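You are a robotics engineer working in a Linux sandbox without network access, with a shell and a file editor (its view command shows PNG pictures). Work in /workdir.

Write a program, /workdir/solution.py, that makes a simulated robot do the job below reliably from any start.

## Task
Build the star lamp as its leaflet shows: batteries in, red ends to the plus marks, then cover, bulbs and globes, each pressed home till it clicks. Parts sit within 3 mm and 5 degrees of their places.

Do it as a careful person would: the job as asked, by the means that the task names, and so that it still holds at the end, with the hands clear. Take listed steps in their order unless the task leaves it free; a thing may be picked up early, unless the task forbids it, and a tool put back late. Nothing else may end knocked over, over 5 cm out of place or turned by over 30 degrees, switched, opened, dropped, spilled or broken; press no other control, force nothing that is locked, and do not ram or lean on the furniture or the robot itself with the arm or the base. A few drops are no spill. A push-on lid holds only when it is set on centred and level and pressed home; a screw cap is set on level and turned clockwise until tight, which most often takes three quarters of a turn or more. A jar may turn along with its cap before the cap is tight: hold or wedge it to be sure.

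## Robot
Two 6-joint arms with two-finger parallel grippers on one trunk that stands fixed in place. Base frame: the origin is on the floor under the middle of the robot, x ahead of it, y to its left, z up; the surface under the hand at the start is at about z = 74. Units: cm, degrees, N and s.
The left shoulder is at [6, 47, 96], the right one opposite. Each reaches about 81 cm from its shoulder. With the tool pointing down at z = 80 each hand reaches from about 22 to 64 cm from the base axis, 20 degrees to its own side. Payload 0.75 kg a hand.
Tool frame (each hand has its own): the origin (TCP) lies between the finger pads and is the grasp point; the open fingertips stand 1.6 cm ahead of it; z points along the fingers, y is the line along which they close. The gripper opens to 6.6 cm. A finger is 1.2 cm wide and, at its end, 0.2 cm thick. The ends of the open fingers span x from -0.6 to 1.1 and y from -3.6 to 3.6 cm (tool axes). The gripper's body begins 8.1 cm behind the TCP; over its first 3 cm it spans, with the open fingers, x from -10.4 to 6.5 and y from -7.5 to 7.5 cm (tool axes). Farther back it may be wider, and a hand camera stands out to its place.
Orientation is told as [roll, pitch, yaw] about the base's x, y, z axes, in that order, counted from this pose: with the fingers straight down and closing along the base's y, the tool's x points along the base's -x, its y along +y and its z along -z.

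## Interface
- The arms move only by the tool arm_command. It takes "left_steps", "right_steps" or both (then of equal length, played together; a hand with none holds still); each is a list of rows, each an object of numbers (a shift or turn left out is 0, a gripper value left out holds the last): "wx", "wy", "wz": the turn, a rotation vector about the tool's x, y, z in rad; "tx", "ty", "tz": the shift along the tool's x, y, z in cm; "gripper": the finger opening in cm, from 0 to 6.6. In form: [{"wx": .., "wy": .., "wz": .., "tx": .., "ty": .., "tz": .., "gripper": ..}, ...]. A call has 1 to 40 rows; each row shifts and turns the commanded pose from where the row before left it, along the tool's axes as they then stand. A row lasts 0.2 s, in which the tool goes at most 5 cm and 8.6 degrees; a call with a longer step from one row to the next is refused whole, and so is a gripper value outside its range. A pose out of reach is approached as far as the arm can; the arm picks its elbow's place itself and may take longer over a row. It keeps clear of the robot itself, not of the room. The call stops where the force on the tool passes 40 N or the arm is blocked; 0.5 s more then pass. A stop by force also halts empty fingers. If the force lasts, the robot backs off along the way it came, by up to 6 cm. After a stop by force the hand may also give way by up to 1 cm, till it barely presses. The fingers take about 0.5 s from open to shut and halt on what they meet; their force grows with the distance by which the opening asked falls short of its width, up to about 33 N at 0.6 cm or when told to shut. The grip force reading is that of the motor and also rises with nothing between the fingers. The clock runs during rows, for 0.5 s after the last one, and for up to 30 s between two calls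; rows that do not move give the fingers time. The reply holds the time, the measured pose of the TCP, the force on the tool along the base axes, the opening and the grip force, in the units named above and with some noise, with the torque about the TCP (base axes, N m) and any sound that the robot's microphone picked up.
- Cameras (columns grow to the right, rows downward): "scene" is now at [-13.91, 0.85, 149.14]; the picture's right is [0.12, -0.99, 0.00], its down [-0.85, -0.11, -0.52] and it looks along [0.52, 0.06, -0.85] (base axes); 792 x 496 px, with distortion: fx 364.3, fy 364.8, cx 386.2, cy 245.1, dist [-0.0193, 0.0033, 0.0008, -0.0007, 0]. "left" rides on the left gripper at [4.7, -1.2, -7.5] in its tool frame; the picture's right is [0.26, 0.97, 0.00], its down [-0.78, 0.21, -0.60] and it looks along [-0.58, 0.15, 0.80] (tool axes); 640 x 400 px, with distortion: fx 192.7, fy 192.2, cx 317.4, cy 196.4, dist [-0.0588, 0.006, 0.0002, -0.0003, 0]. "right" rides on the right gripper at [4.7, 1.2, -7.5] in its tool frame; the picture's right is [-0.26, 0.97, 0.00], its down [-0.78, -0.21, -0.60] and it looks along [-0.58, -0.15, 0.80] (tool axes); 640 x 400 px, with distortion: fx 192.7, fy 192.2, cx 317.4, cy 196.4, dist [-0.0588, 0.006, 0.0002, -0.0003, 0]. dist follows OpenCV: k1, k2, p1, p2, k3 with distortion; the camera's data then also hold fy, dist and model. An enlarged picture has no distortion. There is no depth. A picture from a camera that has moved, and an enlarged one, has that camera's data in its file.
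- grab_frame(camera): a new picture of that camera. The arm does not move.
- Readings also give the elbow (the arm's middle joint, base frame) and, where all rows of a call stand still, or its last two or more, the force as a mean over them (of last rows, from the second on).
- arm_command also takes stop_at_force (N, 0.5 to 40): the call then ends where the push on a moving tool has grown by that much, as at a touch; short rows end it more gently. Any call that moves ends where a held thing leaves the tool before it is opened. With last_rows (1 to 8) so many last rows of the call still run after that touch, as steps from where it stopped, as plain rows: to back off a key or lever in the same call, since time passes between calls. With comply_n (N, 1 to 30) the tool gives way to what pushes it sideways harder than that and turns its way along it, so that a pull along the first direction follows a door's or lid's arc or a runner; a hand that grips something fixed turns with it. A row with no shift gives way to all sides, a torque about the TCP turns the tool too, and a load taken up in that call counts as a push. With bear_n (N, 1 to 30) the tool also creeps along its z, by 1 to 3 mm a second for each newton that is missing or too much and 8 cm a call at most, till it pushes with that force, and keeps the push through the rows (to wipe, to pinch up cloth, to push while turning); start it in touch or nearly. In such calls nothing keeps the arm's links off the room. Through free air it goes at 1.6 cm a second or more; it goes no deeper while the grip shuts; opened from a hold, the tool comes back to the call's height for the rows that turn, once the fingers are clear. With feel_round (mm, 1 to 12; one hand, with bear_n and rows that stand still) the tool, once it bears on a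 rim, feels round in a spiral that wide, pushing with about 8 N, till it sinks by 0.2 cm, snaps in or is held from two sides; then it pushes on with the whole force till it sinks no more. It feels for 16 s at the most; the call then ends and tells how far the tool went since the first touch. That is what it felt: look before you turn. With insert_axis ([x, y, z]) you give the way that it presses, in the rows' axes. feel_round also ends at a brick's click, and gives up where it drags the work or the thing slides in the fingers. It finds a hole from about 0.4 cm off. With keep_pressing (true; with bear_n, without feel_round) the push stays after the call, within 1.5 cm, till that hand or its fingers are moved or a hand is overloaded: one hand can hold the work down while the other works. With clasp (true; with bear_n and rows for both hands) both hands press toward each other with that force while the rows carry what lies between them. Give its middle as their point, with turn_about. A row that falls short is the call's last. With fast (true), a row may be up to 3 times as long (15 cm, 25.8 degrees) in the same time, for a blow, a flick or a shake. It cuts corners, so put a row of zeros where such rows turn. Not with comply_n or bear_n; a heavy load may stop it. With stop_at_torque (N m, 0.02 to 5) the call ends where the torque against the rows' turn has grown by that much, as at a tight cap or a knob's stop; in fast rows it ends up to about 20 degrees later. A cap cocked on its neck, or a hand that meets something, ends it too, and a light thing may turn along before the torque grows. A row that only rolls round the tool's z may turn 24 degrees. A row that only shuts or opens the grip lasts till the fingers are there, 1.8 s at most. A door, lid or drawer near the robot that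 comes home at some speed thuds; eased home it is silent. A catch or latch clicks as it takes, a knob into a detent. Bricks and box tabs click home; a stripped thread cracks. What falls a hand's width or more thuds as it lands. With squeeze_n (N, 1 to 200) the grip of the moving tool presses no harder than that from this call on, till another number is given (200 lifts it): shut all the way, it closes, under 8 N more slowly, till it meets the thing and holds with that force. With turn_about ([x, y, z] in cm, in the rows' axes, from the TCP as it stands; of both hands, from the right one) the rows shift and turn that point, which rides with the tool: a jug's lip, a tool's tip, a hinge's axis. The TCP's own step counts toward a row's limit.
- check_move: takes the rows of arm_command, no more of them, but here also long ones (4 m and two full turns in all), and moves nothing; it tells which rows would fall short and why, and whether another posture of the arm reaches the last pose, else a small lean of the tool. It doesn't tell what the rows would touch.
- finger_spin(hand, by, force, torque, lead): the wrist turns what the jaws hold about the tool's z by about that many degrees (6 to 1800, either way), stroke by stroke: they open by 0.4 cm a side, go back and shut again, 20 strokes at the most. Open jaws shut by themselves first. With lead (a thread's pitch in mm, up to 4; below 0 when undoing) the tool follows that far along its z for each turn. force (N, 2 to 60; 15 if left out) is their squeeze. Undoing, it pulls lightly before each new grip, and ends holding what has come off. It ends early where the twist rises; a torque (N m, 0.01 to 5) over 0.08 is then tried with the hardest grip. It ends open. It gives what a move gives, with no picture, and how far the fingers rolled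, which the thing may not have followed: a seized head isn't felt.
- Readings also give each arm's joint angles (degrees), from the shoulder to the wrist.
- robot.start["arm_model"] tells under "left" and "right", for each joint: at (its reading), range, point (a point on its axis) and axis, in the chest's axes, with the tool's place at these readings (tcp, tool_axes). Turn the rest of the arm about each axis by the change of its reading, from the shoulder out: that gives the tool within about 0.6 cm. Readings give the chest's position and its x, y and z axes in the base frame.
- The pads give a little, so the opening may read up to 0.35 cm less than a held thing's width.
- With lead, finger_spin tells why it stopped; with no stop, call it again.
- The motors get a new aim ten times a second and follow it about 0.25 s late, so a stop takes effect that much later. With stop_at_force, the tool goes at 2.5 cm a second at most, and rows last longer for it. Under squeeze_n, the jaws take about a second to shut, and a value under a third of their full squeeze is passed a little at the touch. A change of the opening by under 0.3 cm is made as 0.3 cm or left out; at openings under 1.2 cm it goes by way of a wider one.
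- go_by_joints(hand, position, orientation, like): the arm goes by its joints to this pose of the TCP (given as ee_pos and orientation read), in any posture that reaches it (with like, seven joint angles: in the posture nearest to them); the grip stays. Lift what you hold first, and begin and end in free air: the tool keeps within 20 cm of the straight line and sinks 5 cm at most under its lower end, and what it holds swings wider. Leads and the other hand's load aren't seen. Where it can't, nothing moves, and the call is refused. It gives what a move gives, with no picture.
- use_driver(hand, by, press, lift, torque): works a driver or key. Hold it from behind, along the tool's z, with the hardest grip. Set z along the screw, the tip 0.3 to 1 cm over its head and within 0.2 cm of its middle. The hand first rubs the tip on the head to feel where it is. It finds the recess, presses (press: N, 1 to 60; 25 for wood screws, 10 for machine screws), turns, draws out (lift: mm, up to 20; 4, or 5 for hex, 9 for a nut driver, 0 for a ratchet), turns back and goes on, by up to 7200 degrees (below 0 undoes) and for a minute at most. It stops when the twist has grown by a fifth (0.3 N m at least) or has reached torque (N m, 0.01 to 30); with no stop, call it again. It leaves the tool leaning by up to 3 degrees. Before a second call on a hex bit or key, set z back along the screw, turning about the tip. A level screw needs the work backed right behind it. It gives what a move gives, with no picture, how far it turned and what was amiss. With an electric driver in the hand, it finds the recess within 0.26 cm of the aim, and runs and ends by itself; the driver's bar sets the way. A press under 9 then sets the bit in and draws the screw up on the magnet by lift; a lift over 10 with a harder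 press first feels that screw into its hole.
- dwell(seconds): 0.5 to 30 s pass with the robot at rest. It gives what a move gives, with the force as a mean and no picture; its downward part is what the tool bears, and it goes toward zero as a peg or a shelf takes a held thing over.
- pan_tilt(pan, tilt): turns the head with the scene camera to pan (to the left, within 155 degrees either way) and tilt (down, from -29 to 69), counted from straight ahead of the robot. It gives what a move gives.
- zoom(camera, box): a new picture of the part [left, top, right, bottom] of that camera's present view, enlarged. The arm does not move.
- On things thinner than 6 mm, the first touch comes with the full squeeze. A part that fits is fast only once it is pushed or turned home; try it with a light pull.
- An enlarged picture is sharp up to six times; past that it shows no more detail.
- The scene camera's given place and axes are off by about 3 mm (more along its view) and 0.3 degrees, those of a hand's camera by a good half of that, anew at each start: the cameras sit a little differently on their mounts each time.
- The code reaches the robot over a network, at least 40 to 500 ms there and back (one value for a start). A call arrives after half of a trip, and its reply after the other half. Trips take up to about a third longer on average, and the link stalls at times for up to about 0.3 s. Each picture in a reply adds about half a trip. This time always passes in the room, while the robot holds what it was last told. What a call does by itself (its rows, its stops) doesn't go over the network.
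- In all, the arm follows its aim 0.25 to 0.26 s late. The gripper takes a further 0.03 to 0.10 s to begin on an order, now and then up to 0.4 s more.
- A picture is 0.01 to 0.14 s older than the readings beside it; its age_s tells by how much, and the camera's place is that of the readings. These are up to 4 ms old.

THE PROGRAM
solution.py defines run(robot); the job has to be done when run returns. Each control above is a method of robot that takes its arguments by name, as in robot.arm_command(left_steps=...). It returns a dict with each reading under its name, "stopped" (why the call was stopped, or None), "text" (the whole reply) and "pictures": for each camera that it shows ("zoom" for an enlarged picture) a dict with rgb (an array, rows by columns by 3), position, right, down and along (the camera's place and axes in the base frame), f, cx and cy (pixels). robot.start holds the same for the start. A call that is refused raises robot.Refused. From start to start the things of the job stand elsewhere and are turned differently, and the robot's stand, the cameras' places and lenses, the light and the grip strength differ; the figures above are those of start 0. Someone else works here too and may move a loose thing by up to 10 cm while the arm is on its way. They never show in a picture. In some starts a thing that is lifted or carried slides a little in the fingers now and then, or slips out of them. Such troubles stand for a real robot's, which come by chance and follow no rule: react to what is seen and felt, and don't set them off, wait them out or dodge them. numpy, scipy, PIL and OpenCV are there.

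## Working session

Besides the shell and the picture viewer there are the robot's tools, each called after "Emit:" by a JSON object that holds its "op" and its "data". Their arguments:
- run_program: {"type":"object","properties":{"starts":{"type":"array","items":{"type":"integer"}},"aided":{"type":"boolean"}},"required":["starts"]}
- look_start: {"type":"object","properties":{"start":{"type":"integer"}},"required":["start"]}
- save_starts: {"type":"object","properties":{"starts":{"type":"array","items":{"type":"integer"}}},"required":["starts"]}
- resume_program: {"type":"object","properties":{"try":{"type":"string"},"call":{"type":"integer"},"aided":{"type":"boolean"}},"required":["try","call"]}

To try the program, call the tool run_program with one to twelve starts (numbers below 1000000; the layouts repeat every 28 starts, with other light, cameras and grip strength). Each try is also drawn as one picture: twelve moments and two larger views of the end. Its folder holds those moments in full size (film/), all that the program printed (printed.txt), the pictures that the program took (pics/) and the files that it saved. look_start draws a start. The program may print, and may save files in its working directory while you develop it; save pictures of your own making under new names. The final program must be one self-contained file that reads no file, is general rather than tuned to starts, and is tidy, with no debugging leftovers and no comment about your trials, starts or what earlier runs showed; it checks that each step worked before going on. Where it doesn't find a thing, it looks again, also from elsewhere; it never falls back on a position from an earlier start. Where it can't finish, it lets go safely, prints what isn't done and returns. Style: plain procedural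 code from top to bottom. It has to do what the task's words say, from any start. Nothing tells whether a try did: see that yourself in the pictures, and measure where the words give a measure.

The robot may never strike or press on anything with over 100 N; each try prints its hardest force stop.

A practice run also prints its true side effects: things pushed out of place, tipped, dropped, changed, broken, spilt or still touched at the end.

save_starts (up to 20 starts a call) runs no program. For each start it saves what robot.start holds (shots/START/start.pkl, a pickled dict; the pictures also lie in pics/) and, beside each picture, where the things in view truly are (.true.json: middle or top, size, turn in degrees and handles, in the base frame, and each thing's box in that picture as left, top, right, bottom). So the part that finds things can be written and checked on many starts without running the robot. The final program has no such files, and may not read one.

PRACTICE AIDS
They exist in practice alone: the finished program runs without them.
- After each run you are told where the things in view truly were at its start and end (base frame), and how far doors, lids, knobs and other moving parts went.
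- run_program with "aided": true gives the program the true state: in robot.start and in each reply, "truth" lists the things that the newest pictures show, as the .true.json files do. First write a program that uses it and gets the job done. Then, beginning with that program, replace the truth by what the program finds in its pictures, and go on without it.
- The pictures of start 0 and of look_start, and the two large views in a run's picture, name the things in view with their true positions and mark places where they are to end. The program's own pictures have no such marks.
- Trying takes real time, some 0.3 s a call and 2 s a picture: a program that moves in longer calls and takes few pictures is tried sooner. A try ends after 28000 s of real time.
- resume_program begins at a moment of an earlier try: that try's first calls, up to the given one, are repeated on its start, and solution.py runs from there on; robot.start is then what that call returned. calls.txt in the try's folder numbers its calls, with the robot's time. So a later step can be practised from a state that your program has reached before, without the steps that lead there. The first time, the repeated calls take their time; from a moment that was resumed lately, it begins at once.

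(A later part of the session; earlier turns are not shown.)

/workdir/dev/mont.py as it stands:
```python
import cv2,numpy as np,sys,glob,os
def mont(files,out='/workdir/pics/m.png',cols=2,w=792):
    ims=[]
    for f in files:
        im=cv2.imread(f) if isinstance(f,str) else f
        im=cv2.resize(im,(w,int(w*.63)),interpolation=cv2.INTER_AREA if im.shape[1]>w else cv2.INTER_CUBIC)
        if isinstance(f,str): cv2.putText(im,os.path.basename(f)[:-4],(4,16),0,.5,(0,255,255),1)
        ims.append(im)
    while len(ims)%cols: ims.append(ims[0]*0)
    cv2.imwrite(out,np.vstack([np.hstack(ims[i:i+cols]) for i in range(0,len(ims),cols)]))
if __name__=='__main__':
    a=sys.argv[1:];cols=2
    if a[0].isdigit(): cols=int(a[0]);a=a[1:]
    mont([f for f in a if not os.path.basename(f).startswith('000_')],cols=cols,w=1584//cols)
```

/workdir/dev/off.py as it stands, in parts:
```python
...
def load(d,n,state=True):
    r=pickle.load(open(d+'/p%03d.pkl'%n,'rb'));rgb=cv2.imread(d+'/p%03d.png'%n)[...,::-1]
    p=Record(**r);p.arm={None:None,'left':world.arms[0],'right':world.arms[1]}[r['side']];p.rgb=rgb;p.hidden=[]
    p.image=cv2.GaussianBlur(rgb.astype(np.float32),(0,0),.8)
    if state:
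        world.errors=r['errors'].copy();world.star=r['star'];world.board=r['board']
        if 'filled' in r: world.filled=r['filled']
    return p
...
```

```bash
cd /workdir; cat dev/src/50_terrain.py dev/src/60_star.py dev/hooks.py dev/off.py dev/sub.py
```

```text
# ---------------------------------------------------------------- keeping clear

CELL, ORIGIN, CELLS = 0.2, np.array([0.0, -70.0]), (500, 700)
MARGINS = (0.0, 0.2, 0.4, 0.8, 1.6)
BODY = np.array([[x, y, -7.3] for x in (-3, 0, 3) for y in np.linspace(-7.5, 7.5, 9)]
                + [[x, y, z] for x in (4.8, 6.5) for y in (-3.3, -1.1, 1.1, 3.3) for z in (-7.2, -10)]
                + [[x, y, -8.3] for x in (-5, -7, -9, -10.6) for y in (-2.2, 0, 2.2)]
                + [[x, y, -12] for x in (-10.6, -3, 3) for y in ((-2.2, 2.2) if x < -3 else (-7.5, 7.5))])


def hand_points(width):
    """Points on the gripper, and how much room each of them should have."""
    finger = np.array([point for z in (1.6, 1.1, 0.5, -0.3, -1.2, -2.2, -3.4, -4.6, -6) for point in finger_section(z, width)])
    points = np.vstack([finger, finger * [1, -1, 1], BODY])
    return points, np.interp(points[:, 2], [-7, 1.6], [0.9, 0.3])


def surface_height(points):
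    """The height of table or board under these points."""
    on_board = (np.abs(apply(inv(world.board), points)[..., :2]) < BOARD[0, :2]).all(-1)
    return world.board[2, 3] - BOARD_HEIGHT * ~on_board


def paint(heights, corners, top):
    cells = np.round((np.asarray(corners)[:, :2] - ORIGIN) / CELL).astype(np.int32)[:, ::-1]
    mask = cv2.fillPoly(np.zeros(CELLS, np.uint8), [np.ascontiguousarray(cells)], 1)
    np.maximum(heights, np.float32(top), out=heights, where=mask > 0)


def paint_solid(heights, points):
    paint(heights, cv2.convexHull(points[:, :2].astype(np.float32))[:, 0], points[:, 2].max())


def terrain(without=(), star=True):
    """Height maps of everything on the table, grown sideways by each of the margins."""
    heights = np.full(CELLS, world.board[2, 3] - BOARD_HEIGHT, np.float32)
    paint_solid(heights, apply(world.board, BOARD))
    paint_solid(heights, apply(world.board @ frame((41, 0, 26)), rectangle(20, 22)))      # the leaflet
    for solid in world.fixtures:
        paint_solid(heights, solid)
    if star:
        paint(heights, apply(world.star, CORNERS), world.star[2, 3])
        for i in range(10):
            rim = np.vstack([CORNERS[[i, i - 1]], FACE[[i, i - 1]]]) + UP * RIM_HEIGHT
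            paint_solid(heights, apply(world.star, rim))
        for socket in SOCKETS:
            paint_solid(heights, apply(world.star, SOCKET + socket))
    for part in world.parts + (fitted_parts() if star else []):
        if not any(part is other for other in without):
            for solid in part.kind.solids:
                paint_solid(heights, apply(part.pose, solid))
    sizes = [2 * round(margin / CELL) + 1 for margin in MARGINS]
    return np.stack([cv2.dilate(heights, cv2.getStructuringElement(cv2.MORPH_ELLIPSE, (n, n))) for n in sizes], -1)


def headroom(maps, points):
    cells = np.clip(np.nan_to_num((points[..., :2] - ORIGIN) / CELL + 0.5).astype(int), 0, np.array(CELLS) - 1)
    return points[..., 2:] - maps[cells[..., 0], cells[..., 1]]


def clearance(maps, points):
    """About how far each point is from the nearest thing; below 0 inside it."""
    return np.minimum(headroom(maps, points), MARGINS).max(-1)


def travel(arm, goal, grip=None, pace=1.0):
    """Goes to these joint angles, with the shoulder lifting the hand just clear of what lies between."""
    points = hand_points(max(arm.width, grip or 0))[0]
    if arm.held:
        points = np.vstack([points, apply(arm.held.in_hand, arm.held.kind.solids[0])])
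    maps, path = terrain(), np.array([arm.q] + sweep(arm, arm.q, goal, pace))
    lift, rows = np.zeros(len(path)), np.arange(len(path))
    shoulder = np.eye(6)[1]
    for _ in range(4):
        poses = forward(arm, path - np.outer(lift, shoulder) + joint_errors(arm))
        lack = np.maximum(2.0 - headroom(maps, apply(poses, points))[..., -1].min(1), 0)
        lift += lack / np.maximum(norm(poses[:, :2, 3] - arm.shoulder[:2], axis=1), 30)
        lift = (lift - 0.025 * np.abs(rows[:, None] - rows)).max(1)
    high = path - np.outer(lift, shoulder)
    rise = sweep(arm, path[0], high[0], 0.5) if lift[0] > 0.02 else []
    fall = sweep(arm, high[-1], goal, 0.5) if lift[-1] > 0.002 else []
    follow(arm, rise + list(high[1:]) + fall, grip)


def park(arm):
    if not arm.parked:
        travel(arm, np.array([8, -8, 98, 0, 75, 0]) * DEG * arm.mirror)
        arm.parked = True


def use(arm):
    """Makes room for this arm."""
    for other in world.arms:
        if other is not arm:
            park(other)
    arm.parked = False


# ---------------------------------------------------------------- the star, and calibrating on it

VIEWING = np.array([[20, 24, 98, -65, 27, -76], [17, 60, 33, -39, 95, 31],
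                    [-16, 16, 106, 66, 34, -1], [-23, 43, 62, 54, 59, 123]]) * DEG


def doubt_star(shift, angle):
    world.doubt[STAR, STAR] += variances(shift, shift, 0, 0, 0, angle)


def see_star(picture, needed=0.5):
    """Fits the star to a picture, and learns from it about the arm, the camera and the star's place.

    Returns the star's pose in the camera's frame, or None if it is not there.
    """
    camera, star = eye(picture), world.star
    hidden = picture.hidden + [apply(inv(camera) @ part.pose, solid) for part in fitted_parts()
                               for solid in part.kind.solids if part.kind.name != "battery"]
    picture = Record(**{**vars(picture), "hidden": hidden})
    effect = slope(lambda x: difference(camera @ inv(eye(picture, world.errors + x)) @ nudged(star, x[STAR]), star),
                   np.zeros(len(world.errors)))
    lever = slope(lambda x: difference(nudged(camera, x) @ inv(camera) @ star, star), np.zeros(6))
    wobble = variances([0.06] * 3, [0.2 * DEG] * 3) * (1 if picture.arm else 0.03)
    spread = effect @ world.doubt @ effect.T + lever @ wobble @ lever.T
    values, axes = np.linalg.eigh(spread * np.outer(*[[1, 1, 1, 10, 10, 10]] * 2))
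    strides = [axes[:, k] * np.sqrt(values[k]) / [1, 1, 1, 10, 10, 10] for k in (5, 4, 3)]
    reach = np.clip(2.5 * np.sqrt(values[5]) * picture.f / norm(star[:3, 3] - camera[:3, 3]), 8, 28)
    best = None
    for start in [None] + [stride * size for size in (1, -1, 2, -2) for stride in strides]:
        result = fit([(picture, camera)], star_edges, lambda x: nudged(star, x), 4 * spread, reach, start)
        best = result if best is None or result.count > best.count else best
        if best.share > 0.8:
            break
    if best.share < needed or best.count < 40:
        return None
    gain = world.doubt @ effect.T @ inv(spread)
    learnt = inv(inv(best.spread) + 0.75 * inv(spread))
    world.errors += gain @ best.x
    world.doubt -= gain @ (spread - learnt) @ gain.T
    world.star, world.errors[STAR] = nudged(star, world.errors[STAR]), 0
    world.board[2, 3] = world.star[2, 3] - STAR_HEIGHT
    return inv(camera) @ best.pose


def blobs(mask, least):
    """The pixels of each patch of a mask that has at least that many, largest first."""
    count, labels, stats, _ = cv2.connectedComponentsWithStats(mask.astype(np.uint8))
    patches = []
    for i in sorted(range(1, count), key=lambda i: -stats[i, 4]):
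        left, top, width, height, area = stats[i]
        if area >= least:
            patches.append(np.argwhere(labels[top:top + height, left:left + width] == i)[:, ::-1] + [left, top])
    return patches


def spot_star(picture):
    """The likeliest pose of the star: where a bright face lies within a dark rim of its shape."""
    height = world.star[2, 3] + RIM_HEIGHT / 2
    x, y = np.mgrid[15:90:CELL, -50:50:CELL]
    plan = colours_at(picture, pixels(picture, apply(inv(eye(picture)), np.dstack([x, y, x * 0 + height]))))
    found = []
    for angle in np.arange(-36, 36, 4) * DEG:
        bands = [cv2.fillPoly(np.zeros((131, 131), np.float32),
                              [np.round(apply(turn(2, angle), CORNERS * size)[:, 1::-1] / CELL + 65).astype(np.int32)], 1)
                 for size in (1.0, 0.93, 0.89, 0.8)]
        rim, face = bands[0] - bands[1], bands[2] - bands[3]
        match = cv2.matchTemplate(np.log(plan[..., 2] + 30), face / face.sum() - rim / rim.sum(), cv2.TM_CCORR)
        cell = np.unravel_index(np.argmax(match), match.shape)
        middle = tuple(np.add(cell, 65))
        found.append((match[cell], frame((x[middle], y[middle], world.star[2, 3])) @ turn(2, angle)))
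    return max(found, key=lambda item: item[0])[1]


def find_star():
    """Looks all over the table for the star, with both arms out of the way."""
    for arm in world.arms:
        park(arm)
    for span in (110, 80):
        spotted = spot_star(look(at=(52, 0, world.star[2, 3]), span=span))
        picture = look(at=spotted[:3, 3], span=45)
        poses = spotted @ turn(2, np.arange(5) * 72 * DEG)
        if world.filled["cover"]:
            poses = [min(poses, key=lambda pose: norm(difference(pose, world.star)[3:]))]
        best = max((fit([(picture, eye(picture))], star_edges, lambda x: nudged(pose, np.r_[x[:3], 0, 0, x[3]]),
                        variances(1, 1, 0.1, 0.1), 16) for pose in poses), key=lambda result: result.count)
        if best.share > 0.5:
            world.star = best.pose
            doubt_star(1.5, 3 * DEG)
            if see_star(picture) is not None:
                return
    raise Setback("the star is not to be seen")


def find_fingers(arm):
    """Learns where the camera sits from how it sees its own fingertips."""
    picture = look(arm, tool(arm)[:3, 3] + tool(arm)[:3, 2], 11)
    result = fit([(picture, eye_in_hand(picture))], finger_edges, frame, variances([0.3] * 3), 24)
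    if result.share > 0.6:
        shift = slice(arm.slot.start + 6, arm.slot.start + 9)
        world.errors[shift] -= result.x
        world.doubt[shift, shift] = variances([0.05] * 3)


def calibrate(arm):
    """Views the star from several postures, which shows how far the joints' readings are off."""
    use(arm)
    views = 0
    for attempt, posture in enumerate(np.vstack([VIEWING, VIEWING])):
        way = world.star[:2, 3] - arm.shoulder[:2]
        travel(arm, posture * arm.mirror + np.eye(6)[0] * np.arctan2(way[1], way[0]), 4.0)
        if attempt == 0:
            find_fingers(arm)
        if see_star(hide_fingers(look(arm)), 0.6) is not None:
            views += 1
        else:
            find_star()
            use(arm)
        if views == len(VIEWING):
            return
    raise Setback(f"the {arm.side} camera does not make out the star")


def wake(robot):
    world.robot, world.clicks, world.parts, world.fixtures = robot, 0, [], []
    world.filled = {"battery": [], "cover": [], "bulb": [], "globe": []}
    world.board = frame((60, 0, 74 + BOARD_HEIGHT))
    world.star = raised(world.board, STAR_HEIGHT)
    own = [2.5 * DEG] * 6 + [0.2] * 3 + [0.2 * DEG] * 3
    world.errors = np.zeros(36)
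    world.doubt = variances(own, own, [0.4] * 3, [0.35 * DEG] * 3, 0, 0, 0.25, 0.05 * DEG, 0.05 * DEG, 0)
    world.arms = [Record(side=side, slot=slice(12 * i, 12 * i + 12), mirror=np.array([sign, 1, 1, sign, 1, sign]),
                         shoulder=np.add(robot.start["chest position"], robot.start["arm_model"][side]["point"][1]),
                         bias=np.zeros(6), held=None, parked=False)
                  for i, (side, sign) in enumerate((("left", 1), ("right", -1)))]
    take_readings(robot.start)
    world.lenses = {name: Record(f=data["f"], cx=data["cx"], cy=data["cy"], size=data["rgb"].shape[1::-1],
                                 pose=camera_pose(data)) for name, data in robot.start["pictures"].items()}
    for arm in world.arms:
        arm.aim, arm.mount = arm.q, inv(arm.read) @ world.lenses[arm.side].pose
    robot.pan_tilt(pan=0, tilt=45)
    look()


import pickle,time,copy
np.set_printoptions(precision=2,suppress=True,linewidth=170)
LOG=open('log.txt','w');PICS=[]
def note(*a):
    print('%5.0f'%getattr(world,'t',0),*a,file=LOG,flush=True)
_take=take_readings
def take_readings(reply):
    world.t=reply['time_s'];world.reply=reply
    extra={k:v for k,v in reply.items() if 'sound' in k or 'hear' in k}
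    if reply['stopped'] or extra or 'click' in reply['text'].lower(): note('!!',reply['stopped'],extra,[l for l in reply['text'].split('\n') if not l.startswith(('left_','right_','chest','head','time','left joints','right joints'))])
    return _take(reply)
_look=look
def look(arm=None,at=None,span=None):
    z=world.robot.zoom
    def zz(**k): world.pic=z(**k);return world.pic
    real=world.robot;world.robot=Record(zoom=zz)
    try: p=_look(arm,at,span)
    finally: world.robot=real
    rgb=world.pic['pictures']['zoom']['rgb'];p.n=len(PICS);PICS.append(0)
    cv2.imwrite('p%03d.png'%p.n,rgb[...,::-1])
    pickle.dump(dict({k:v for k,v in vars(p).items() if k not in('image','arm')},side=arm and arm.side,errors=world.errors.copy(),eye=eye(p),star=world.star,board=world.board,truth=world.pic.get('truth'),t=world.t),open('p%03d.pkl'%p.n,'wb'))
    return p
_fit=fit
def fit(views,edges,place,spread,reach,start=None):
    r=_fit(views,edges,place,spread,reach,start);world.last=r;return r
_see_star=see_star
def see_star(picture,needed=0.5):
    t=time.process_time();r=_see_star(picture,needed);l=world.last
    note('star p%d'%picture.n,'ok' if r is not None else 'FAIL','%d %.2f'%(l.count,l.share),l.x[:3],l.x[3:]/DEG,'->',untwist(world.star)/[1,1,1,DEG,DEG,DEG],'cpu %.1f'%(time.process_time()-t))
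    return r
def ori(az,tilt,roll): return turn(2,az*DEG)@turn(1,(180-tilt)*DEG)@turn(2,roll*DEG)
import glob,pickle,sys,time,os
sys.path.insert(0,'/workdir/dev')
for f in sorted(glob.glob('/workdir/dev/src/*.py')): exec(compile(open(f).read(),f,'exec'))
np.set_printoptions(precision=2,suppress=True,linewidth=170)
from mont import mont
world.filled={"battery": [], "cover": [], "bulb": [], "globe": []};world.parts=[];world.fixtures=[]
if 'fitted_parts' not in globals(): fitted_parts=lambda:[]
world.arms=[Record(side=s,slot=slice(12*i,12*i+12),mirror=np.array([g,1,1,g,1,g]),shoulder=np.array([6,47*g,96.]),bias=np.zeros(6),held=None,parked=True) for i,(s,g) in enumerate((('left',1),('right',-1)))]
def rdir(run,s=None): return glob.glob('/workdir/runs/%03d_start%s'%(run,'*' if s is None else s))[0]
def load(d,n,state=True):
    r=pickle.load(open(d+'/p%03d.pkl'%n,'rb'));rgb=cv2.imread(d+'/p%03d.png'%n)[...,::-1]
    p=Record(**r);p.arm={None:None,'left':world.arms[0],'right':world.arms[1]}[r['side']];p.rgb=rgb;p.hidden=[]
    p.image=cv2.GaussianBlur(rgb.astype(np.float32),(0,0),.8)
    if state:
        world.errors=r['errors'].copy();world.star=r['star'];world.board=r['board']
        if 'filled' in r: world.filled=r['filled']
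    return p
def dots(p,T,e,im=None,col=(0,255,0),check=True):
    im=np.ascontiguousarray(p.rgb[...,::-1]).copy() if im is None else im
    uv=pixels(p,apply(T,e[0]));ok=in_view(p,uv)
    for s in p.hidden: ok&=~covered(p,uv,s,2+p.f/150)
    if not ok.any(): return im
    d,f=find_edges(p,uv[ok],e[1][ok],e[2][ok],3)
    for u,g in zip(uv[ok],f&(np.abs(d)<1.5)): cv2.circle(im,tuple(np.round(u*8).astype(int).tolist()),10,col if g or not check else (0,0,255),-1,cv2.LINE_AA,3)
    return im
def sub(f,a,b,n=1):
    import glob
    f=f if '/' in f else glob.glob('/workdir/dev/src/%s*'%f)[0]
    s=open(f).read();assert s.count(a)>=1,(f,a);assert n==0 or s.count(a)==n,(f,a,s.count(a));open(f,'w').write(s.replace(a,b))
```

```bash
cd /workdir; cat /tmp/t.py; cat dev/mont.py; cat tr.py; ls runs | tail -20; cat runs/021_start6/log.txt; ls runs/021_start6; python -c "
import pickle
t=pickle.load(open('runs/021_start6/truth.pkl','rb'))
print(t)
"
```

```text
def fitted_parts(): return []
def run(robot):
    wake(robot);find_star()
    truth=[]
    for y in(-24,24):
        for x in(33,62): look(at=(x,y,75),span=60);truth+=world.pic['truth']
    pickle.dump(truth,open('truth.pkl','wb'))
    for a in world.arms:
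        calibrate(a);note(a.side,world.errors[a.slot]/([DEG]*6+[1]*3+[DEG]*3))
    note('scene',world.errors[SCENE]/[1,1,1,DEG,DEG,DEG])
    for name,i,tilts in [('battery',1,(10,)),('cover',1,(15,)),('globe',1,(10,40)),('bulb',0,(-42,48))]:
        a=world.arms[i];use(a)
        t=min([t for t in truth if name in t['name'] and (name!='battery' or 'green' in t['name'])],key=lambda t:norm(t['centre'][:2]-a.shoulder[:2]))
        c=np.array(t['centre']);az=np.degrees(np.arctan2(*(c-a.shoulder)[1::-1]))
        for tl in tilts:
            T=frame(c+[0,0,5])@ori(az+(25 if tl<0 else 0),abs(tl),155*(tl<0));q=joints_for(a,T)
            if not (np.abs(q)<170*DEG).all(): T=frame(c+[0,0,5])@ori(az+25,abs(tl),0);q=joints_for(a,T)
            if not (np.abs(q)<170*DEG).all(): continue
            travel(a,q,6.0);p=look(a,c,14);note(name,'p',p.n,t)
import cv2,numpy as np,sys,glob,os
def mont(files,out='/workdir/pics/m.png',cols=2,w=792):
    ims=[]
    for f in files:
        im=cv2.imread(f) if isinstance(f,str) else f
        im=cv2.resize(im,(w,int(w*.63)),interpolation=cv2.INTER_AREA if im.shape[1]>w else cv2.INTER_CUBIC)
        if isinstance(f,str): cv2.putText(im,os.path.basename(f)[:-4],(4,16),0,.5,(0,255,255),1)
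        ims.append(im)
    while len(ims)%cols: ims.append(ims[0]*0)
    cv2.imwrite(out,np.vstack([np.hstack(ims[i:i+cols]) for i in range(0,len(ims),cols)]))
if __name__=='__main__':
    a=sys.argv[1:];cols=2
    if a[0].isdigit(): cols=int(a[0]);a=a[1:]
    mont([f for f in a if not os.path.basename(f).startswith('000_')],cols=cols,w=1584//cols)
import json
def things(s):
    seen={}
    for c in ['scene','left','right']:
        for t in json.load(open(f'shots/{s}/pics/000_{c}.true.json'))['things']:
            seen[(t['name'],tuple(t['centre']))]=t
    return [seen[k] for k in sorted(seen)]
010_start3
011_start0
012_start0
013_start0
013_start1
014_start1
015_start1
015_start2
016_start1
017_start1
017_start2
018_start2
019_start2
020_start2
021_start10
021_start12
021_start15
021_start19
021_start6
021_start9
    9 star p2 ok 363 0.86 [-0.18  0.    0.2 ] [ 0.13 -0.    0.02] -> [54.64 -0.03 77.77  0.    0.   -0.25] cpu 0.0
   16 star p8 ok 160 0.82 [2.19 0.68 2.25] [-4.99  1.58  5.01] -> [54.37  0.54 77.61 -0.    0.   -0.03] cpu 0.0
   24 star p9 ok 84 0.82 [ 0.05 -0.21  0.26] [-0.73  0.16 -0.51] -> [54.51  0.33 77.59 -0.01 -0.   -0.11] cpu 0.0
   29 star p10 ok 117 0.80 [-0.75 -1.58  0.56] [-1.67 -0.2  -1.09] -> [54.23  0.86 77.55 -0.01  0.01  0.05] cpu 0.1
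   35 star p11 ok 100 0.88 [ 0.32 -0.4   0.34] [-0.4  -0.6  -0.28] -> [54.24  0.64 77.5  -0.02  0.01  0.03] cpu 0.0
   35 left [-1.96  0.46  0.16  5.79  0.3  -0.32  0.07 -0.08 -0.12  0.01 -0.14  0.02]
   52 star p13 ok 142 0.84 [ 1.88 -1.98  0.27] [-1.42 -3.83 -0.04] -> [54.02  0.41 77.41 -0.01  0.01 -0.12] cpu 0.0
   60 star p14 ok 83 0.81 [-0.39  0.51  0.24] [1.61 0.48 0.96] -> [54.03  0.42 77.42 -0.01  0.01 -0.1 ] cpu 0.0
   66 star p15 ok 114 0.83 [-1.05  0.7  -0.23] [0.6  0.47 1.26] -> [53.85  0.18 77.33 -0.01  0.01 -0.01] cpu 0.0
   71 star p16 ok 109 0.84 [-0.1   0.14 -0.04] [0.02 0.08 0.31] -> [53.82  0.13 77.35 -0.01  0.01 -0.02] cpu 0.0
   71 right [ 1.16  0.66 -0.58 -1.55  2.2   5.22  0.02 -0.11  0.03 -0.08 -0.26 -0.01]
   71 scene [-0.68 -0.03 -0.37 -0.17  0.13  0.22]
   81 battery p 17 {'name': 'green battery', 'centre': [43.1, -22.7, 75.7], 'size': [5.0, 1.4, 1.4], 'yaw': -122.0, 'tilt': 3, 'foot_top_z': [74.9, 76.5]}
   83 cover p 18 {'name': 'battery cover', 'centre': [48.1, -33.4, 75.9], 'size': [6.0, 7.0, 2.0], 'yaw': 9.0, 'tilt': 0, 'foot_top_z': [74.9, 76.9]}
   84 globe p 19 {'name': 'white globe', 'centre': [57.0, -32.1, 76.7], 'size': [3.2, 3.2, 3.7], 'yaw': -164.0, 'tilt': 0, 'foot_top_z': [74.9, 78.6]}
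   86 globe p 20 {'name': 'white globe', 'centre': [57.0, -32.1, 76.7], 'size': [3.2, 3.2, 3.7], 'yaw': -164.0, 'tilt': 0, 'foot_top_z': [74.9, 78.6]}
   98 bulb p 21 {'name': 'amber bulb', 'centre': [39.7, 34.7, 75.5], 'size': [1.3, 1.3, 2.6], 'yaw': -42.0, 'tilt': 90, 'foot_top_z': [74.9, 76.2]}
  105 bulb p 22 {'name': 'amber bulb', 'centre': [39.7, 34.7, 75.5], 'size': [1.3, 1.3, 2.6], 'yaw': -42.0, 'tilt': 90, 'foot_top_z': [74.9, 76.2]}
calls.txt
film
film.png
log.txt
p000.pkl
p000.png
p001.pkl
p001.png
p002.pkl
p002.png
p003.pkl
p003.png
p004.pkl
p004.png
p005.pkl
p005.png
p006.pkl
p006.png
p007.pkl
p007.png
p008.pkl
p008.png
p009.pkl
p009.png
p010.pkl
p010.png
p011.pkl
p011.png
p012.pkl
p012.png
p013.pkl
p013.png
p014.pkl
p014.png
p015.pkl
p015.png
p016.pkl
p016.png
p017.pkl
p017.png
p018.pkl
p018.png
p019.pkl
p019.png
p020.pkl
p020.png
p021.pkl
p021.png
p022.pkl
p022.png
pics
printed.txt
solution.py
truth.pkl
[{'name': 'marquee star', 'centre': [56.1, 0.0, 76.7], 'size': [23.8, 22.6, 3.7], 'yaw': -90.0, 'tilt': 0, 'foot_top_z': [74.9, 78.6]}, {'name': 'green battery', 'centre': [43.1, -22.7, 75.7], 'size': [5.0, 1.4, 1.4], 'yaw': -122.0, 'tilt': 3, 'foot_top_z': [74.9, 76.5]}, {'name': 'green battery', 'centre': [38.3, -13.4, 75.4], 'size': [5.0, 1.4, 1.4], 'yaw': 175.0, 'tilt': 16, 'foot_top_z': [74.0, 76.8]}, {'name': 'battery cover', 'centre': [48.1, -33.4, 75.9], 'size': [6.0, 7.0, 2.0], 'yaw': 9.0, 'tilt': 0, 'foot_top_z': [74.9, 76.9]}, {'name': 'amber bulb', 'centre': [41.6, 17.5, 75.5], 'size': [1.3, 1.3, 2.6], 'yaw': -146.0, 'tilt': 90, 'foot_top_z': [74.9, 76.2]}, {'name': 'amber bulb', 'centre': [39.7, 34.7, 75.5], 'size': [1.3, 1.3, 2.6], 'yaw': -42.0, 'tilt': 90, 'foot_top_z': [74.9, 76.2]}, {'name': 'amber bulb', 'centre': [49.4, 28.3, 75.5], 'size':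 [1.3, 1.3, 2.6], 'yaw': 177.0, 'tilt': 90, 'foot_top_z': [74.9, 76.2]}, {'name': 'amber bulb', 'centre': [42.7, 26.2, 75.5], 'size': [1.3, 1.3, 2.6], 'yaw': -98.0, 'tilt': 90, 'foot_top_z': [74.9, 76.2]}, {'name': 'amber bulb', 'centre': [43.7, 36.6, 75.5], 'size': [1.3, 1.3, 2.6], 'yaw': 173.0, 'tilt': 90, 'foot_top_z': [74.9, 76.2]}, {'name': 'white globe', 'centre': [63.4, 35.5, 76.7], 'size': [3.2, 3.2, 3.7], 'yaw': 85.0, 'tilt': 0, 'foot_top_z': [74.9, 78.6]}, {'name': 'white globe', 'centre': [57.6, 35.1, 76.7], 'size': [3.2, 3.2, 3.7], 'yaw': 59.0, 'tilt': 0, 'foot_top_z': [74.9, 78.6]}, {'name': 'white globe', 'centre': [69.0, -19.9, 76.7], 'size': [3.2, 3.2, 3.7], 'yaw': -47.0, 'tilt': 0, 'foot_top_z': [74.9, 78.6]}, {'name': 'white globe', 'centre': [58.7, -19.6, 76.7], 'size': [3.2, 3.2, 3.7], 'yaw': 23.0, 'tilt': 0, 'foot_top_z': [74.9, 78.6]}, {'name': 'white globe', 'centre': [57.0, -32.1, 76.7], 'size': [3.2, 3.2, 3.7], 'yaw': -164.0, 'tilt': 0, 'foot_top_z': [74.9, 78.6]}, {'name': 'marquee star', 'centre': [56.1, 0.0, 76.7], 'size': [23.8, 22.6, 3.7], 'yaw': -90.0, 'tilt': 0, 'foot_top_z': [74.9, 78.6]}, {'name': 'green battery', 'centre': [43.1, -22.7, 75.7], 'size': [5.0, 1.4, 1.4], 'yaw': -122.0, 'tilt': 3, 'foot_top_z': [74.9, 76.5]}, {'name': 'green battery', 'centre': [38.3, -13.4, 75.4], 'size': [5.0, 1.4, 1.4], 'yaw': 175.0, 'tilt': 16, 'foot_top_z': [74.0, 76.8]}, {'name': 'battery cover', 'centre': [48.1, -33.4, 75.9], 'size': [6.0, 7.0, 2.0], 'yaw': 9.0, 'tilt': 0, 'foot_top_z': [74.9, 76.9]}, {'name': 'amber bulb', 'centre': [41.6, 17.5, 75.5], 'size': [1.3, 1.3, 2.6], 'yaw': -146.0, 'tilt': 90, 'foot_top_z': [74.9, 76.2]}, {'name': 'amber bulb', 'centre': [39.7, 34.7, 75.5], 'size': [1.3, 1.3, 2.6], 'yaw': -42.0, 'tilt': 90, 'foot_top_z': [74.9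, 76.2]}, {'name': 'amber bulb', 'centre': [49.4, 28.3, 75.5], 'size': [1.3, 1.3, 2.6], 'yaw': 177.0, 'tilt': 90, 'foot_top_z': [74.9, 76.2]}, {'name': 'amber bulb', 'centre': [42.7, 26.2, 75.5], 'size': [1.3, 1.3, 2.6], 'yaw': -98.0, 'tilt': 90, 'foot_top_z': [74.9, 76.2]}, {'name': 'amber bulb', 'centre': [43.7, 36.6, 75.5], 'size': [1.3, 1.3, 2.6], 'yaw': 173.0, 'tilt': 90, 'foot_top_z': [74.9, 76.2]}, {'name': 'white globe', 'centre': [63.4, 35.5, 76.7], 'size': [3.2, 3.2, 3.7], 'yaw': 85.0, 'tilt': 0, 'foot_top_z': [74.9, 78.6]}, {'name': 'white globe', 'centre': [57.6, 35.1, 76.7], 'size': [3.2, 3.2, 3.7], 'yaw': 59.0, 'tilt': 0, 'foot_top_z': [74.9, 78.6]}, {'name': 'white globe', 'centre': [69.0, -19.9, 76.7], 'size': [3.2, 3.2, 3.7], 'yaw': -47.0, 'tilt': 0, 'foot_top_z': [74.9, 78.6]}, {'name': 'white globe', 'centre': [58.7, -19.6, 76.7], 'size': [3.2, 3.2, 3.7], 'yaw': 23.0, 'tilt': 0, 'foot_top_z': [74.9, 78.6]}, {'name': 'white globe', 'centre': [57.0, -32.1, 76.7], 'size': [3.2, 3.2, 3.7], 'yaw': -164.0, 'tilt': 0, 'foot_top_z': [74.9, 78.6]}, {'name': 'marquee star', 'centre': [56.1, 0.0, 76.7], 'size': [23.8, 22.6, 3.7], 'yaw': -90.0, 'tilt': 0, 'foot_top_z': [74.9, 78.6]}, {'name': 'green battery', 'centre': [43.1, -22.7, 75.7], 'size': [5.0, 1.4, 1.4], 'yaw': -122.0, 'tilt': 3, 'foot_top_z': [74.9, 76.5]}, {'name': 'green battery', 'centre': [38.3, -13.4, 75.4], 'size': [5.0, 1.4, 1.4], 'yaw': 175.0, 'tilt': 16, 'foot_top_z': [74.0, 76.8]}, {'name': 'battery cover', 'centre': [48.1, -33.4, 75.9], 'size': [6.0, 7.0, 2.0], 'yaw': 9.0, 'tilt': 0, 'foot_top_z': [74.9, 76.9]}, {'name': 'amber bulb', 'centre': [41.6, 17.5, 75.5], 'size': [1.3, 1.3, 2.6], 'yaw': -146.0, 'tilt': 90, 'foot_top_z': [74.9, 76.2]}, {'name': 'amber bulb', 'centre': [39.7, 34.7, 75.5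], 'size': [1.3, 1.3, 2.6], 'yaw': -42.0, 'tilt': 90, 'foot_top_z': [74.9, 76.2]}, {'name': 'amber bulb', 'centre': [49.4, 28.3, 75.5], 'size': [1.3, 1.3, 2.6], 'yaw': 177.0, 'tilt': 90, 'foot_top_z': [74.9, 76.2]}, {'name': 'amber bulb', 'centre': [42.7, 26.2, 75.5], 'size': [1.3, 1.3, 2.6], 'yaw': -98.0, 'tilt': 90, 'foot_top_z': [74.9, 76.2]}, {'name': 'amber bulb', 'centre': [43.7, 36.6, 75.5], 'size': [1.3, 1.3, 2.6], 'yaw': 173.0, 'tilt': 90, 'foot_top_z': [74.9, 76.2]}, {'name': 'white globe', 'centre': [63.4, 35.5, 76.7], 'size': [3.2, 3.2, 3.7], 'yaw': 85.0, 'tilt': 0, 'foot_top_z': [74.9, 78.6]}, {'name': 'white globe', 'centre': [57.6, 35.1, 76.7], 'size': [3.2, 3.2, 3.7], 'yaw': 59.0, 'tilt': 0, 'foot_top_z': [74.9, 78.6]}, {'name': 'white globe', 'centre': [69.0, -19.9, 76.7], 'size': [3.2, 3.2, 3.7], 'yaw': -47.0, 'tilt': 0, 'foot_top_z': [74.9, 78.6]}, {'name': 'white globe', 'centre': [58.7, -19.6, 76.7], 'size': [3.2, 3.2, 3.7], 'yaw': 23.0, 'tilt': 0, 'foot_top_z': [74.9, 78.6]}, {'name': 'white globe', 'centre': [57.0, -32.1, 76.7], 'size': [3.2, 3.2, 3.7], 'yaw': -164.0, 'tilt': 0, 'foot_top_z': [74.9, 78.6]}, {'name': 'marquee star', 'centre': [56.1, 0.0, 76.7], 'size': [23.8, 22.6, 3.7], 'yaw': -90.0, 'tilt': 0, 'foot_top_z': [74.9, 78.6]}, {'name': 'green battery', 'centre': [43.1, -22.7, 75.7], 'size': [5.0, 1.4, 1.4], 'yaw': -122.0, 'tilt': 3, 'foot_top_z': [74.9, 76.5]}, {'name': 'green battery', 'centre': [38.3, -13.4, 75.4], 'size': [5.0, 1.4, 1.4], 'yaw': 175.0, 'tilt': 16, 'foot_top_z': [74.0, 76.8]}, {'name': 'battery cover', 'centre': [48.1, -33.4, 75.9], 'size': [6.0, 7.0, 2.0], 'yaw': 9.0, 'tilt': 0, 'foot_top_z': [74.9, 76.9]}, {'name': 'amber bulb', 'centre': [41.6, 17.5, 75.5], 'size': [1.3, 1.3, 2.6], 'yaw': -146.0, 'tilt': 90, 'foot_top_z':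 [74.9, 76.2]}, {'name': 'amber bulb', 'centre': [39.7, 34.7, 75.5], 'size': [1.3, 1.3, 2.6], 'yaw': -42.0, 'tilt': 90, 'foot_top_z': [74.9, 76.2]}, {'name': 'amber bulb', 'centre': [49.4, 28.3, 75.5], 'size': [1.3, 1.3, 2.6], 'yaw': 177.0, 'tilt': 90, 'foot_top_z': [74.9, 76.2]}, {'name': 'amber bulb', 'centre': [42.7, 26.2, 75.5], 'size': [1.3, 1.3, 2.6], 'yaw': -98.0, 'tilt': 90, 'foot_top_z': [74.9, 76.2]}, {'name': 'amber bulb', 'centre': [43.7, 36.6, 75.5], 'size': [1.3, 1.3, 2.6], 'yaw': 173.0, 'tilt': 90, 'foot_top_z': [74.9, 76.2]}, {'name': 'white globe', 'centre': [63.4, 35.5, 76.7], 'size': [3.2, 3.2, 3.7], 'yaw': 85.0, 'tilt': 0, 'foot_top_z': [74.9, 78.6]}, {'name': 'white globe', 'centre': [57.6, 35.1, 76.7], 'size': [3.2, 3.2, 3.7], 'yaw': 59.0, 'tilt': 0, 'foot_top_z': [74.9, 78.6]}, {'name': 'white globe', 'centre': [69.0, -19.9, 76.7], 'size': [3.2, 3.2, 3.7], 'yaw': -47.0, 'tilt': 0, 'foot_top_z': [74.9, 78.6]}, {'name': 'white globe', 'centre': [58.7, -19.6, 76.7], 'size': [3.2, 3.2, 3.7], 'yaw': 23.0, 'tilt': 0, 'foot_top_z': [74.9, 78.6]}, {'name': 'white globe', 'centre': [57.0, -32.1, 76.7], 'size': [3.2, 3.2, 3.7], 'yaw': -164.0, 'tilt': 0, 'foot_top_z': [74.9, 78.6]}]
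```

View /workdir/start0/pics/000_scene.png

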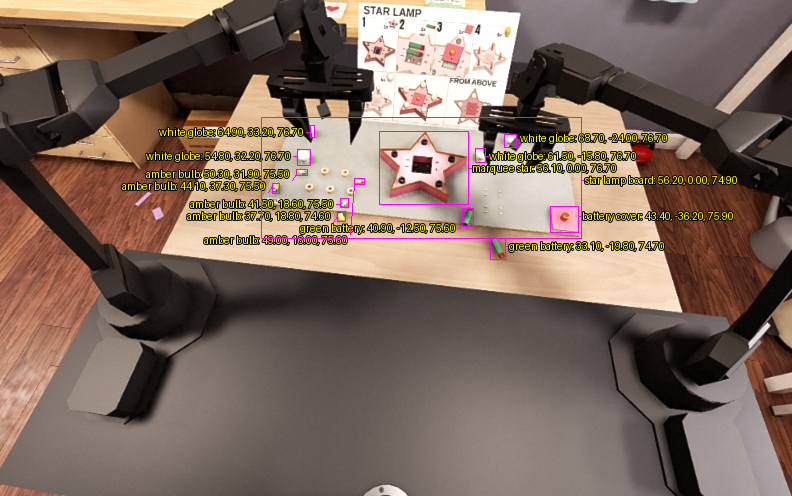

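```bash
cd /workdir; python dev/mont.py 2 runs/021_start6/p00[3-6].png; cp pics/m.png pics/m1.png; python dev/mont.py 3 runs/021_start6/p01[789].png runs/021_start6/p02[012].png runs/021_start10/p01[789].png runs/021_start10/p02[012].png; cp pics/m.png pics/m2.png
```

```text
(no output)
```

View /workdir/pics/m1.png

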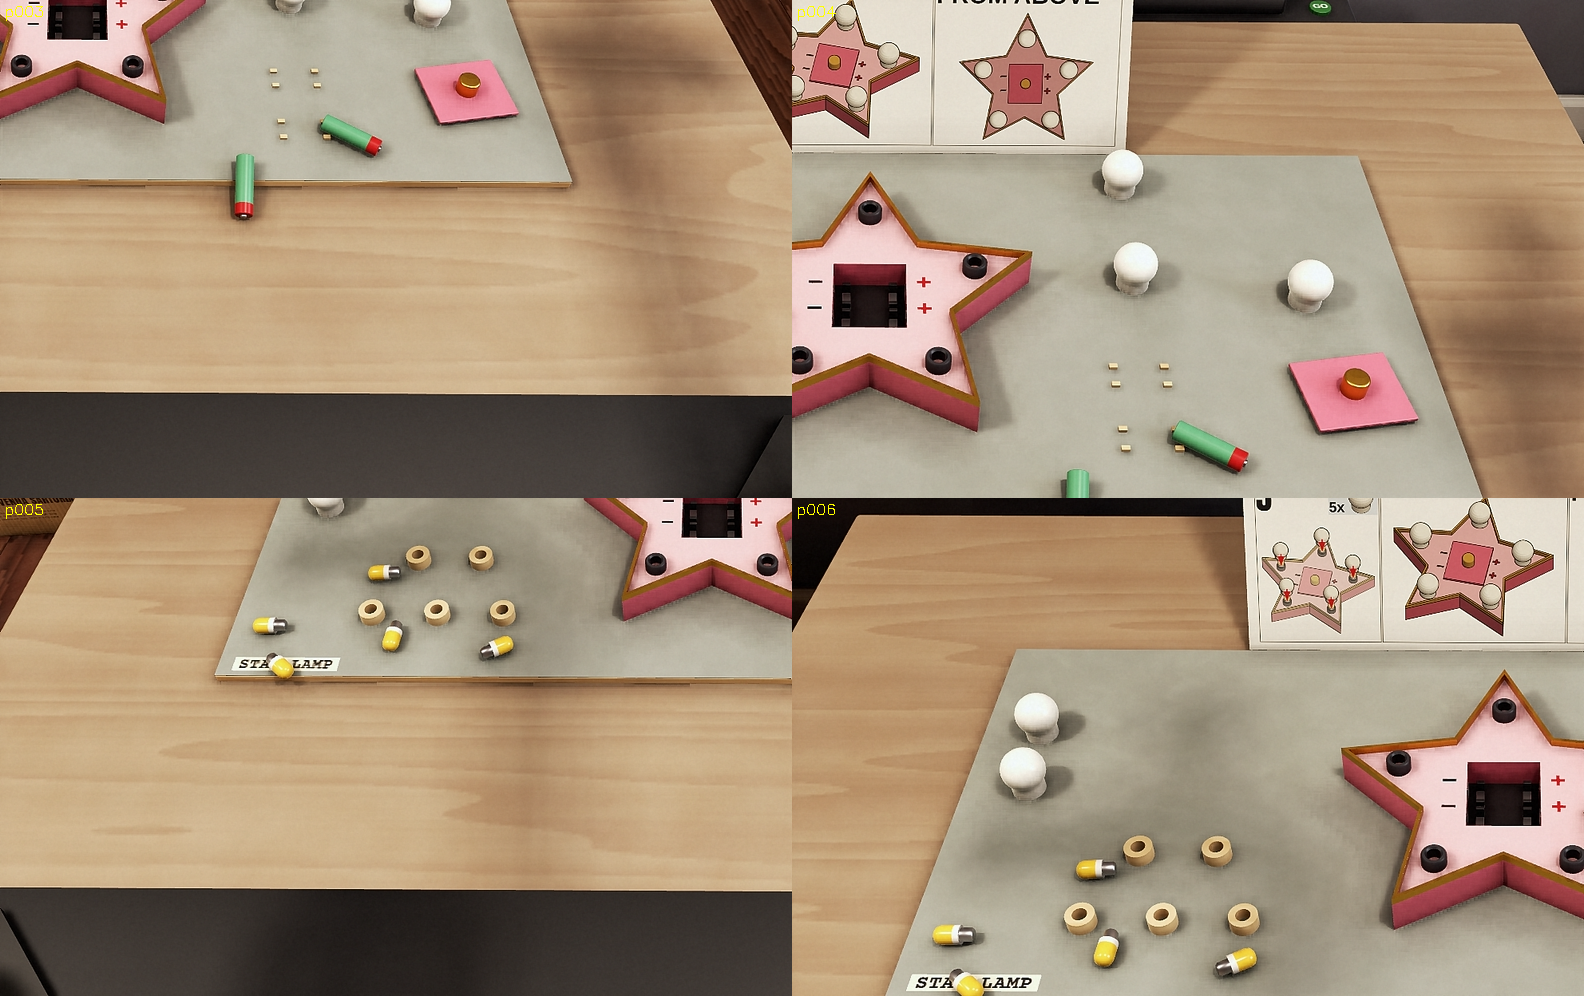

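View /workdir/pics/m2.png

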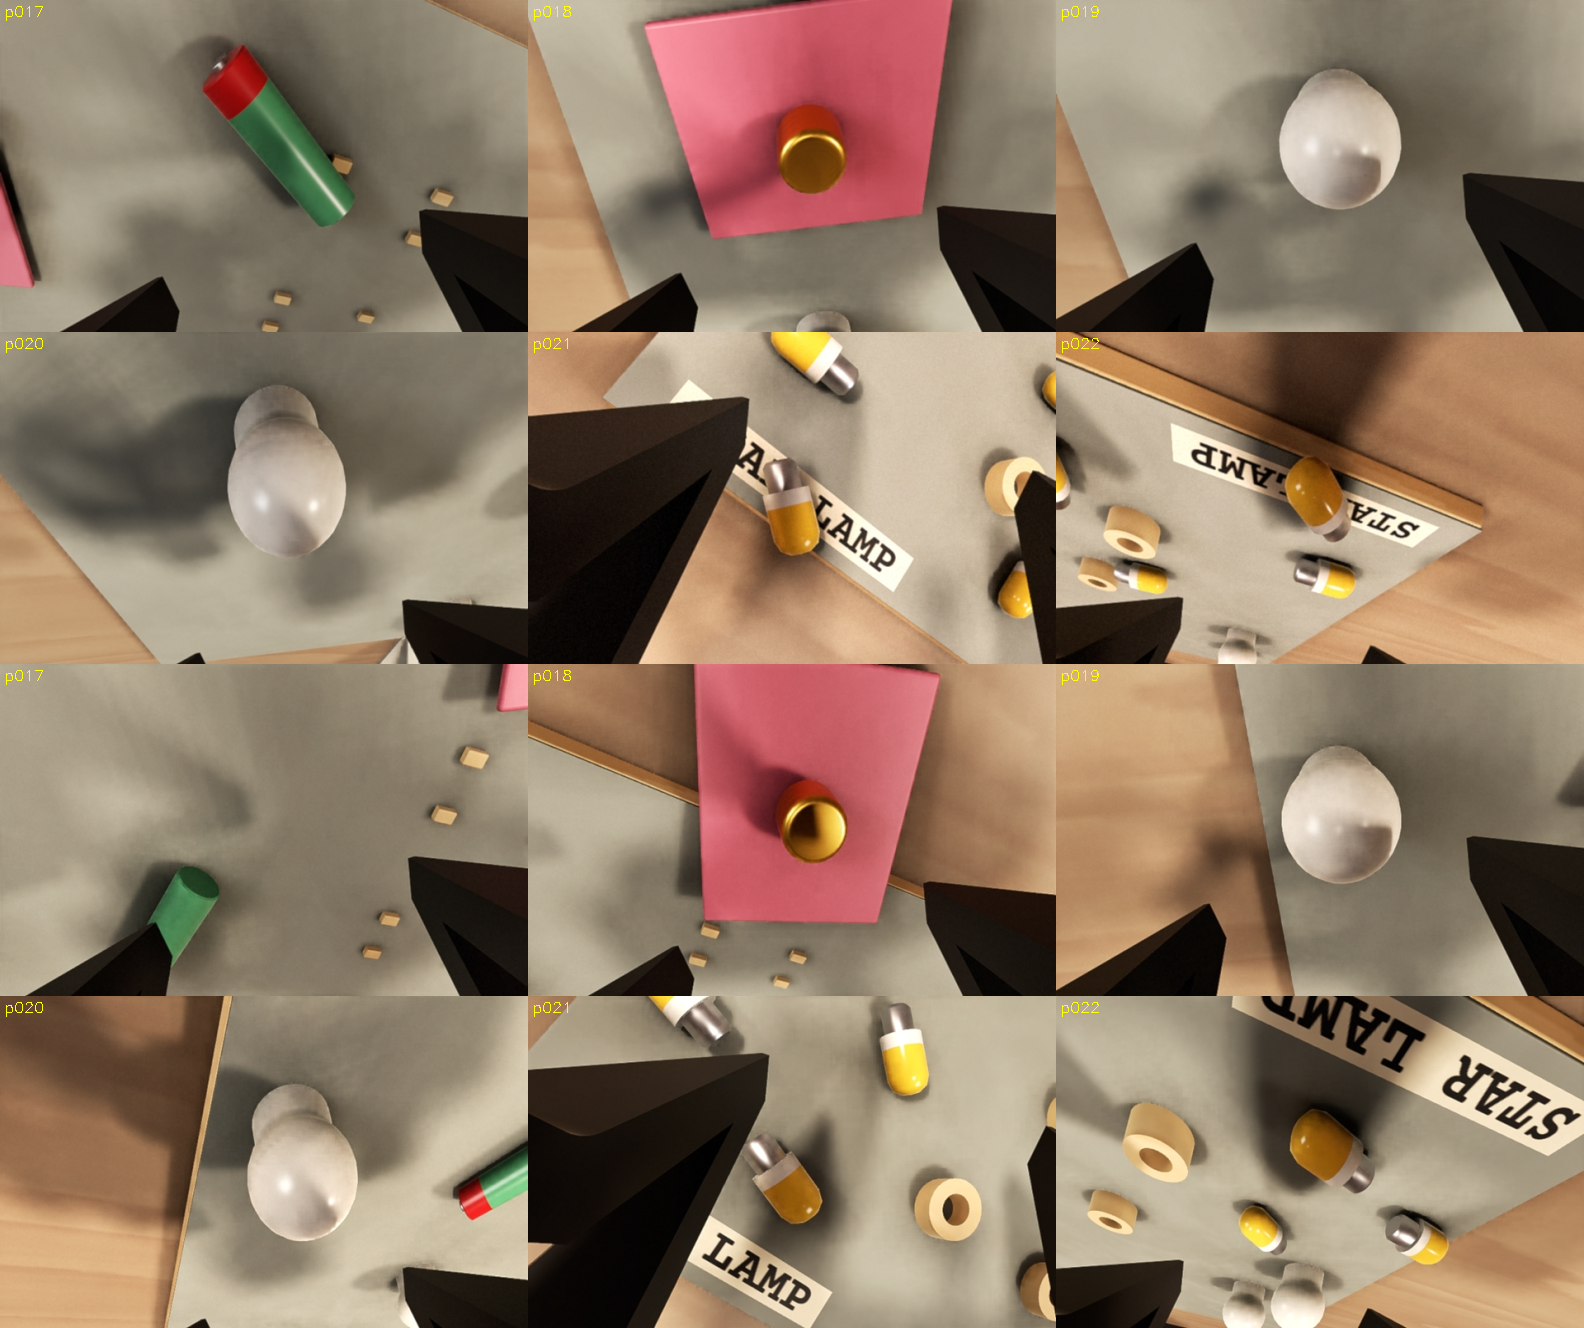

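```bash
cd /workdir; cat > /tmp/c.py <<'E'
import cv2,numpy as np
def crop(f,x,y,w):
    im=cv2.imread(f);s=im.shape[1]/528
    x,y,w=int(x*s),int(y*s),int(w*s);c=im[max(y-w,0):y+w,max(x-w,0):x+w]
    return cv2.resize(c,(400,400),interpolation=cv2.INTER_CUBIC)
R='runs/021_start'
ims=[crop(R+'10/p021.png',377,55,55),crop(R+'10/p021.png',257,185,55),crop(R+'6/p021.png',263,175,55),crop(R+'10/p022.png',277,155,55),
crop(R+'6/p017.png',240,85,55),crop(R+'10/p020.png',300,165,90),crop(R+'6/p018.png',283,150,60),crop(R+'10/p021.png',420,215,45)]
cv2.imwrite('pics/m.png',np.vstack([np.hstack(ims[:4]),np.hstack(ims[4:])]))
print(cv2.imread(R+'10/p021.png').shape)
E
python /tmp/c.py; ls runs/020_start2/*.png | wc -l; ls runs/0*/pics | head -50
```

```text
(397, 640, 3)
27
runs/002_start1/pics:
000_left.json
000_left.png
000_right.json
000_right.png
000_scene.json
000_scene.png

runs/004_start0/pics:
000_left.json
000_left.png
000_right.json
000_right.png
000_scene.json
000_scene.png
003_scene.json
003_scene.png
004_zoom.json
004_zoom.png
005_zoom.json
005_zoom.png
006_zoom.json
006_zoom.png
007_zoom.json
007_zoom.png
008_zoom.json
008_zoom.png
009_zoom.json
009_zoom.png
010_zoom.json
010_zoom.png
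011_zoom.json
011_zoom.png
012_zoom.json
012_zoom.png
013_zoom.json
013_zoom.png

runs/005_start0/pics:
000_left.json
000_left.png
000_right.json
000_right.png
000_scene.json
000_scene.png
008_scene.json
008_scene.png
009_zoom.json
009_zoom.png
011_zoom.json
```

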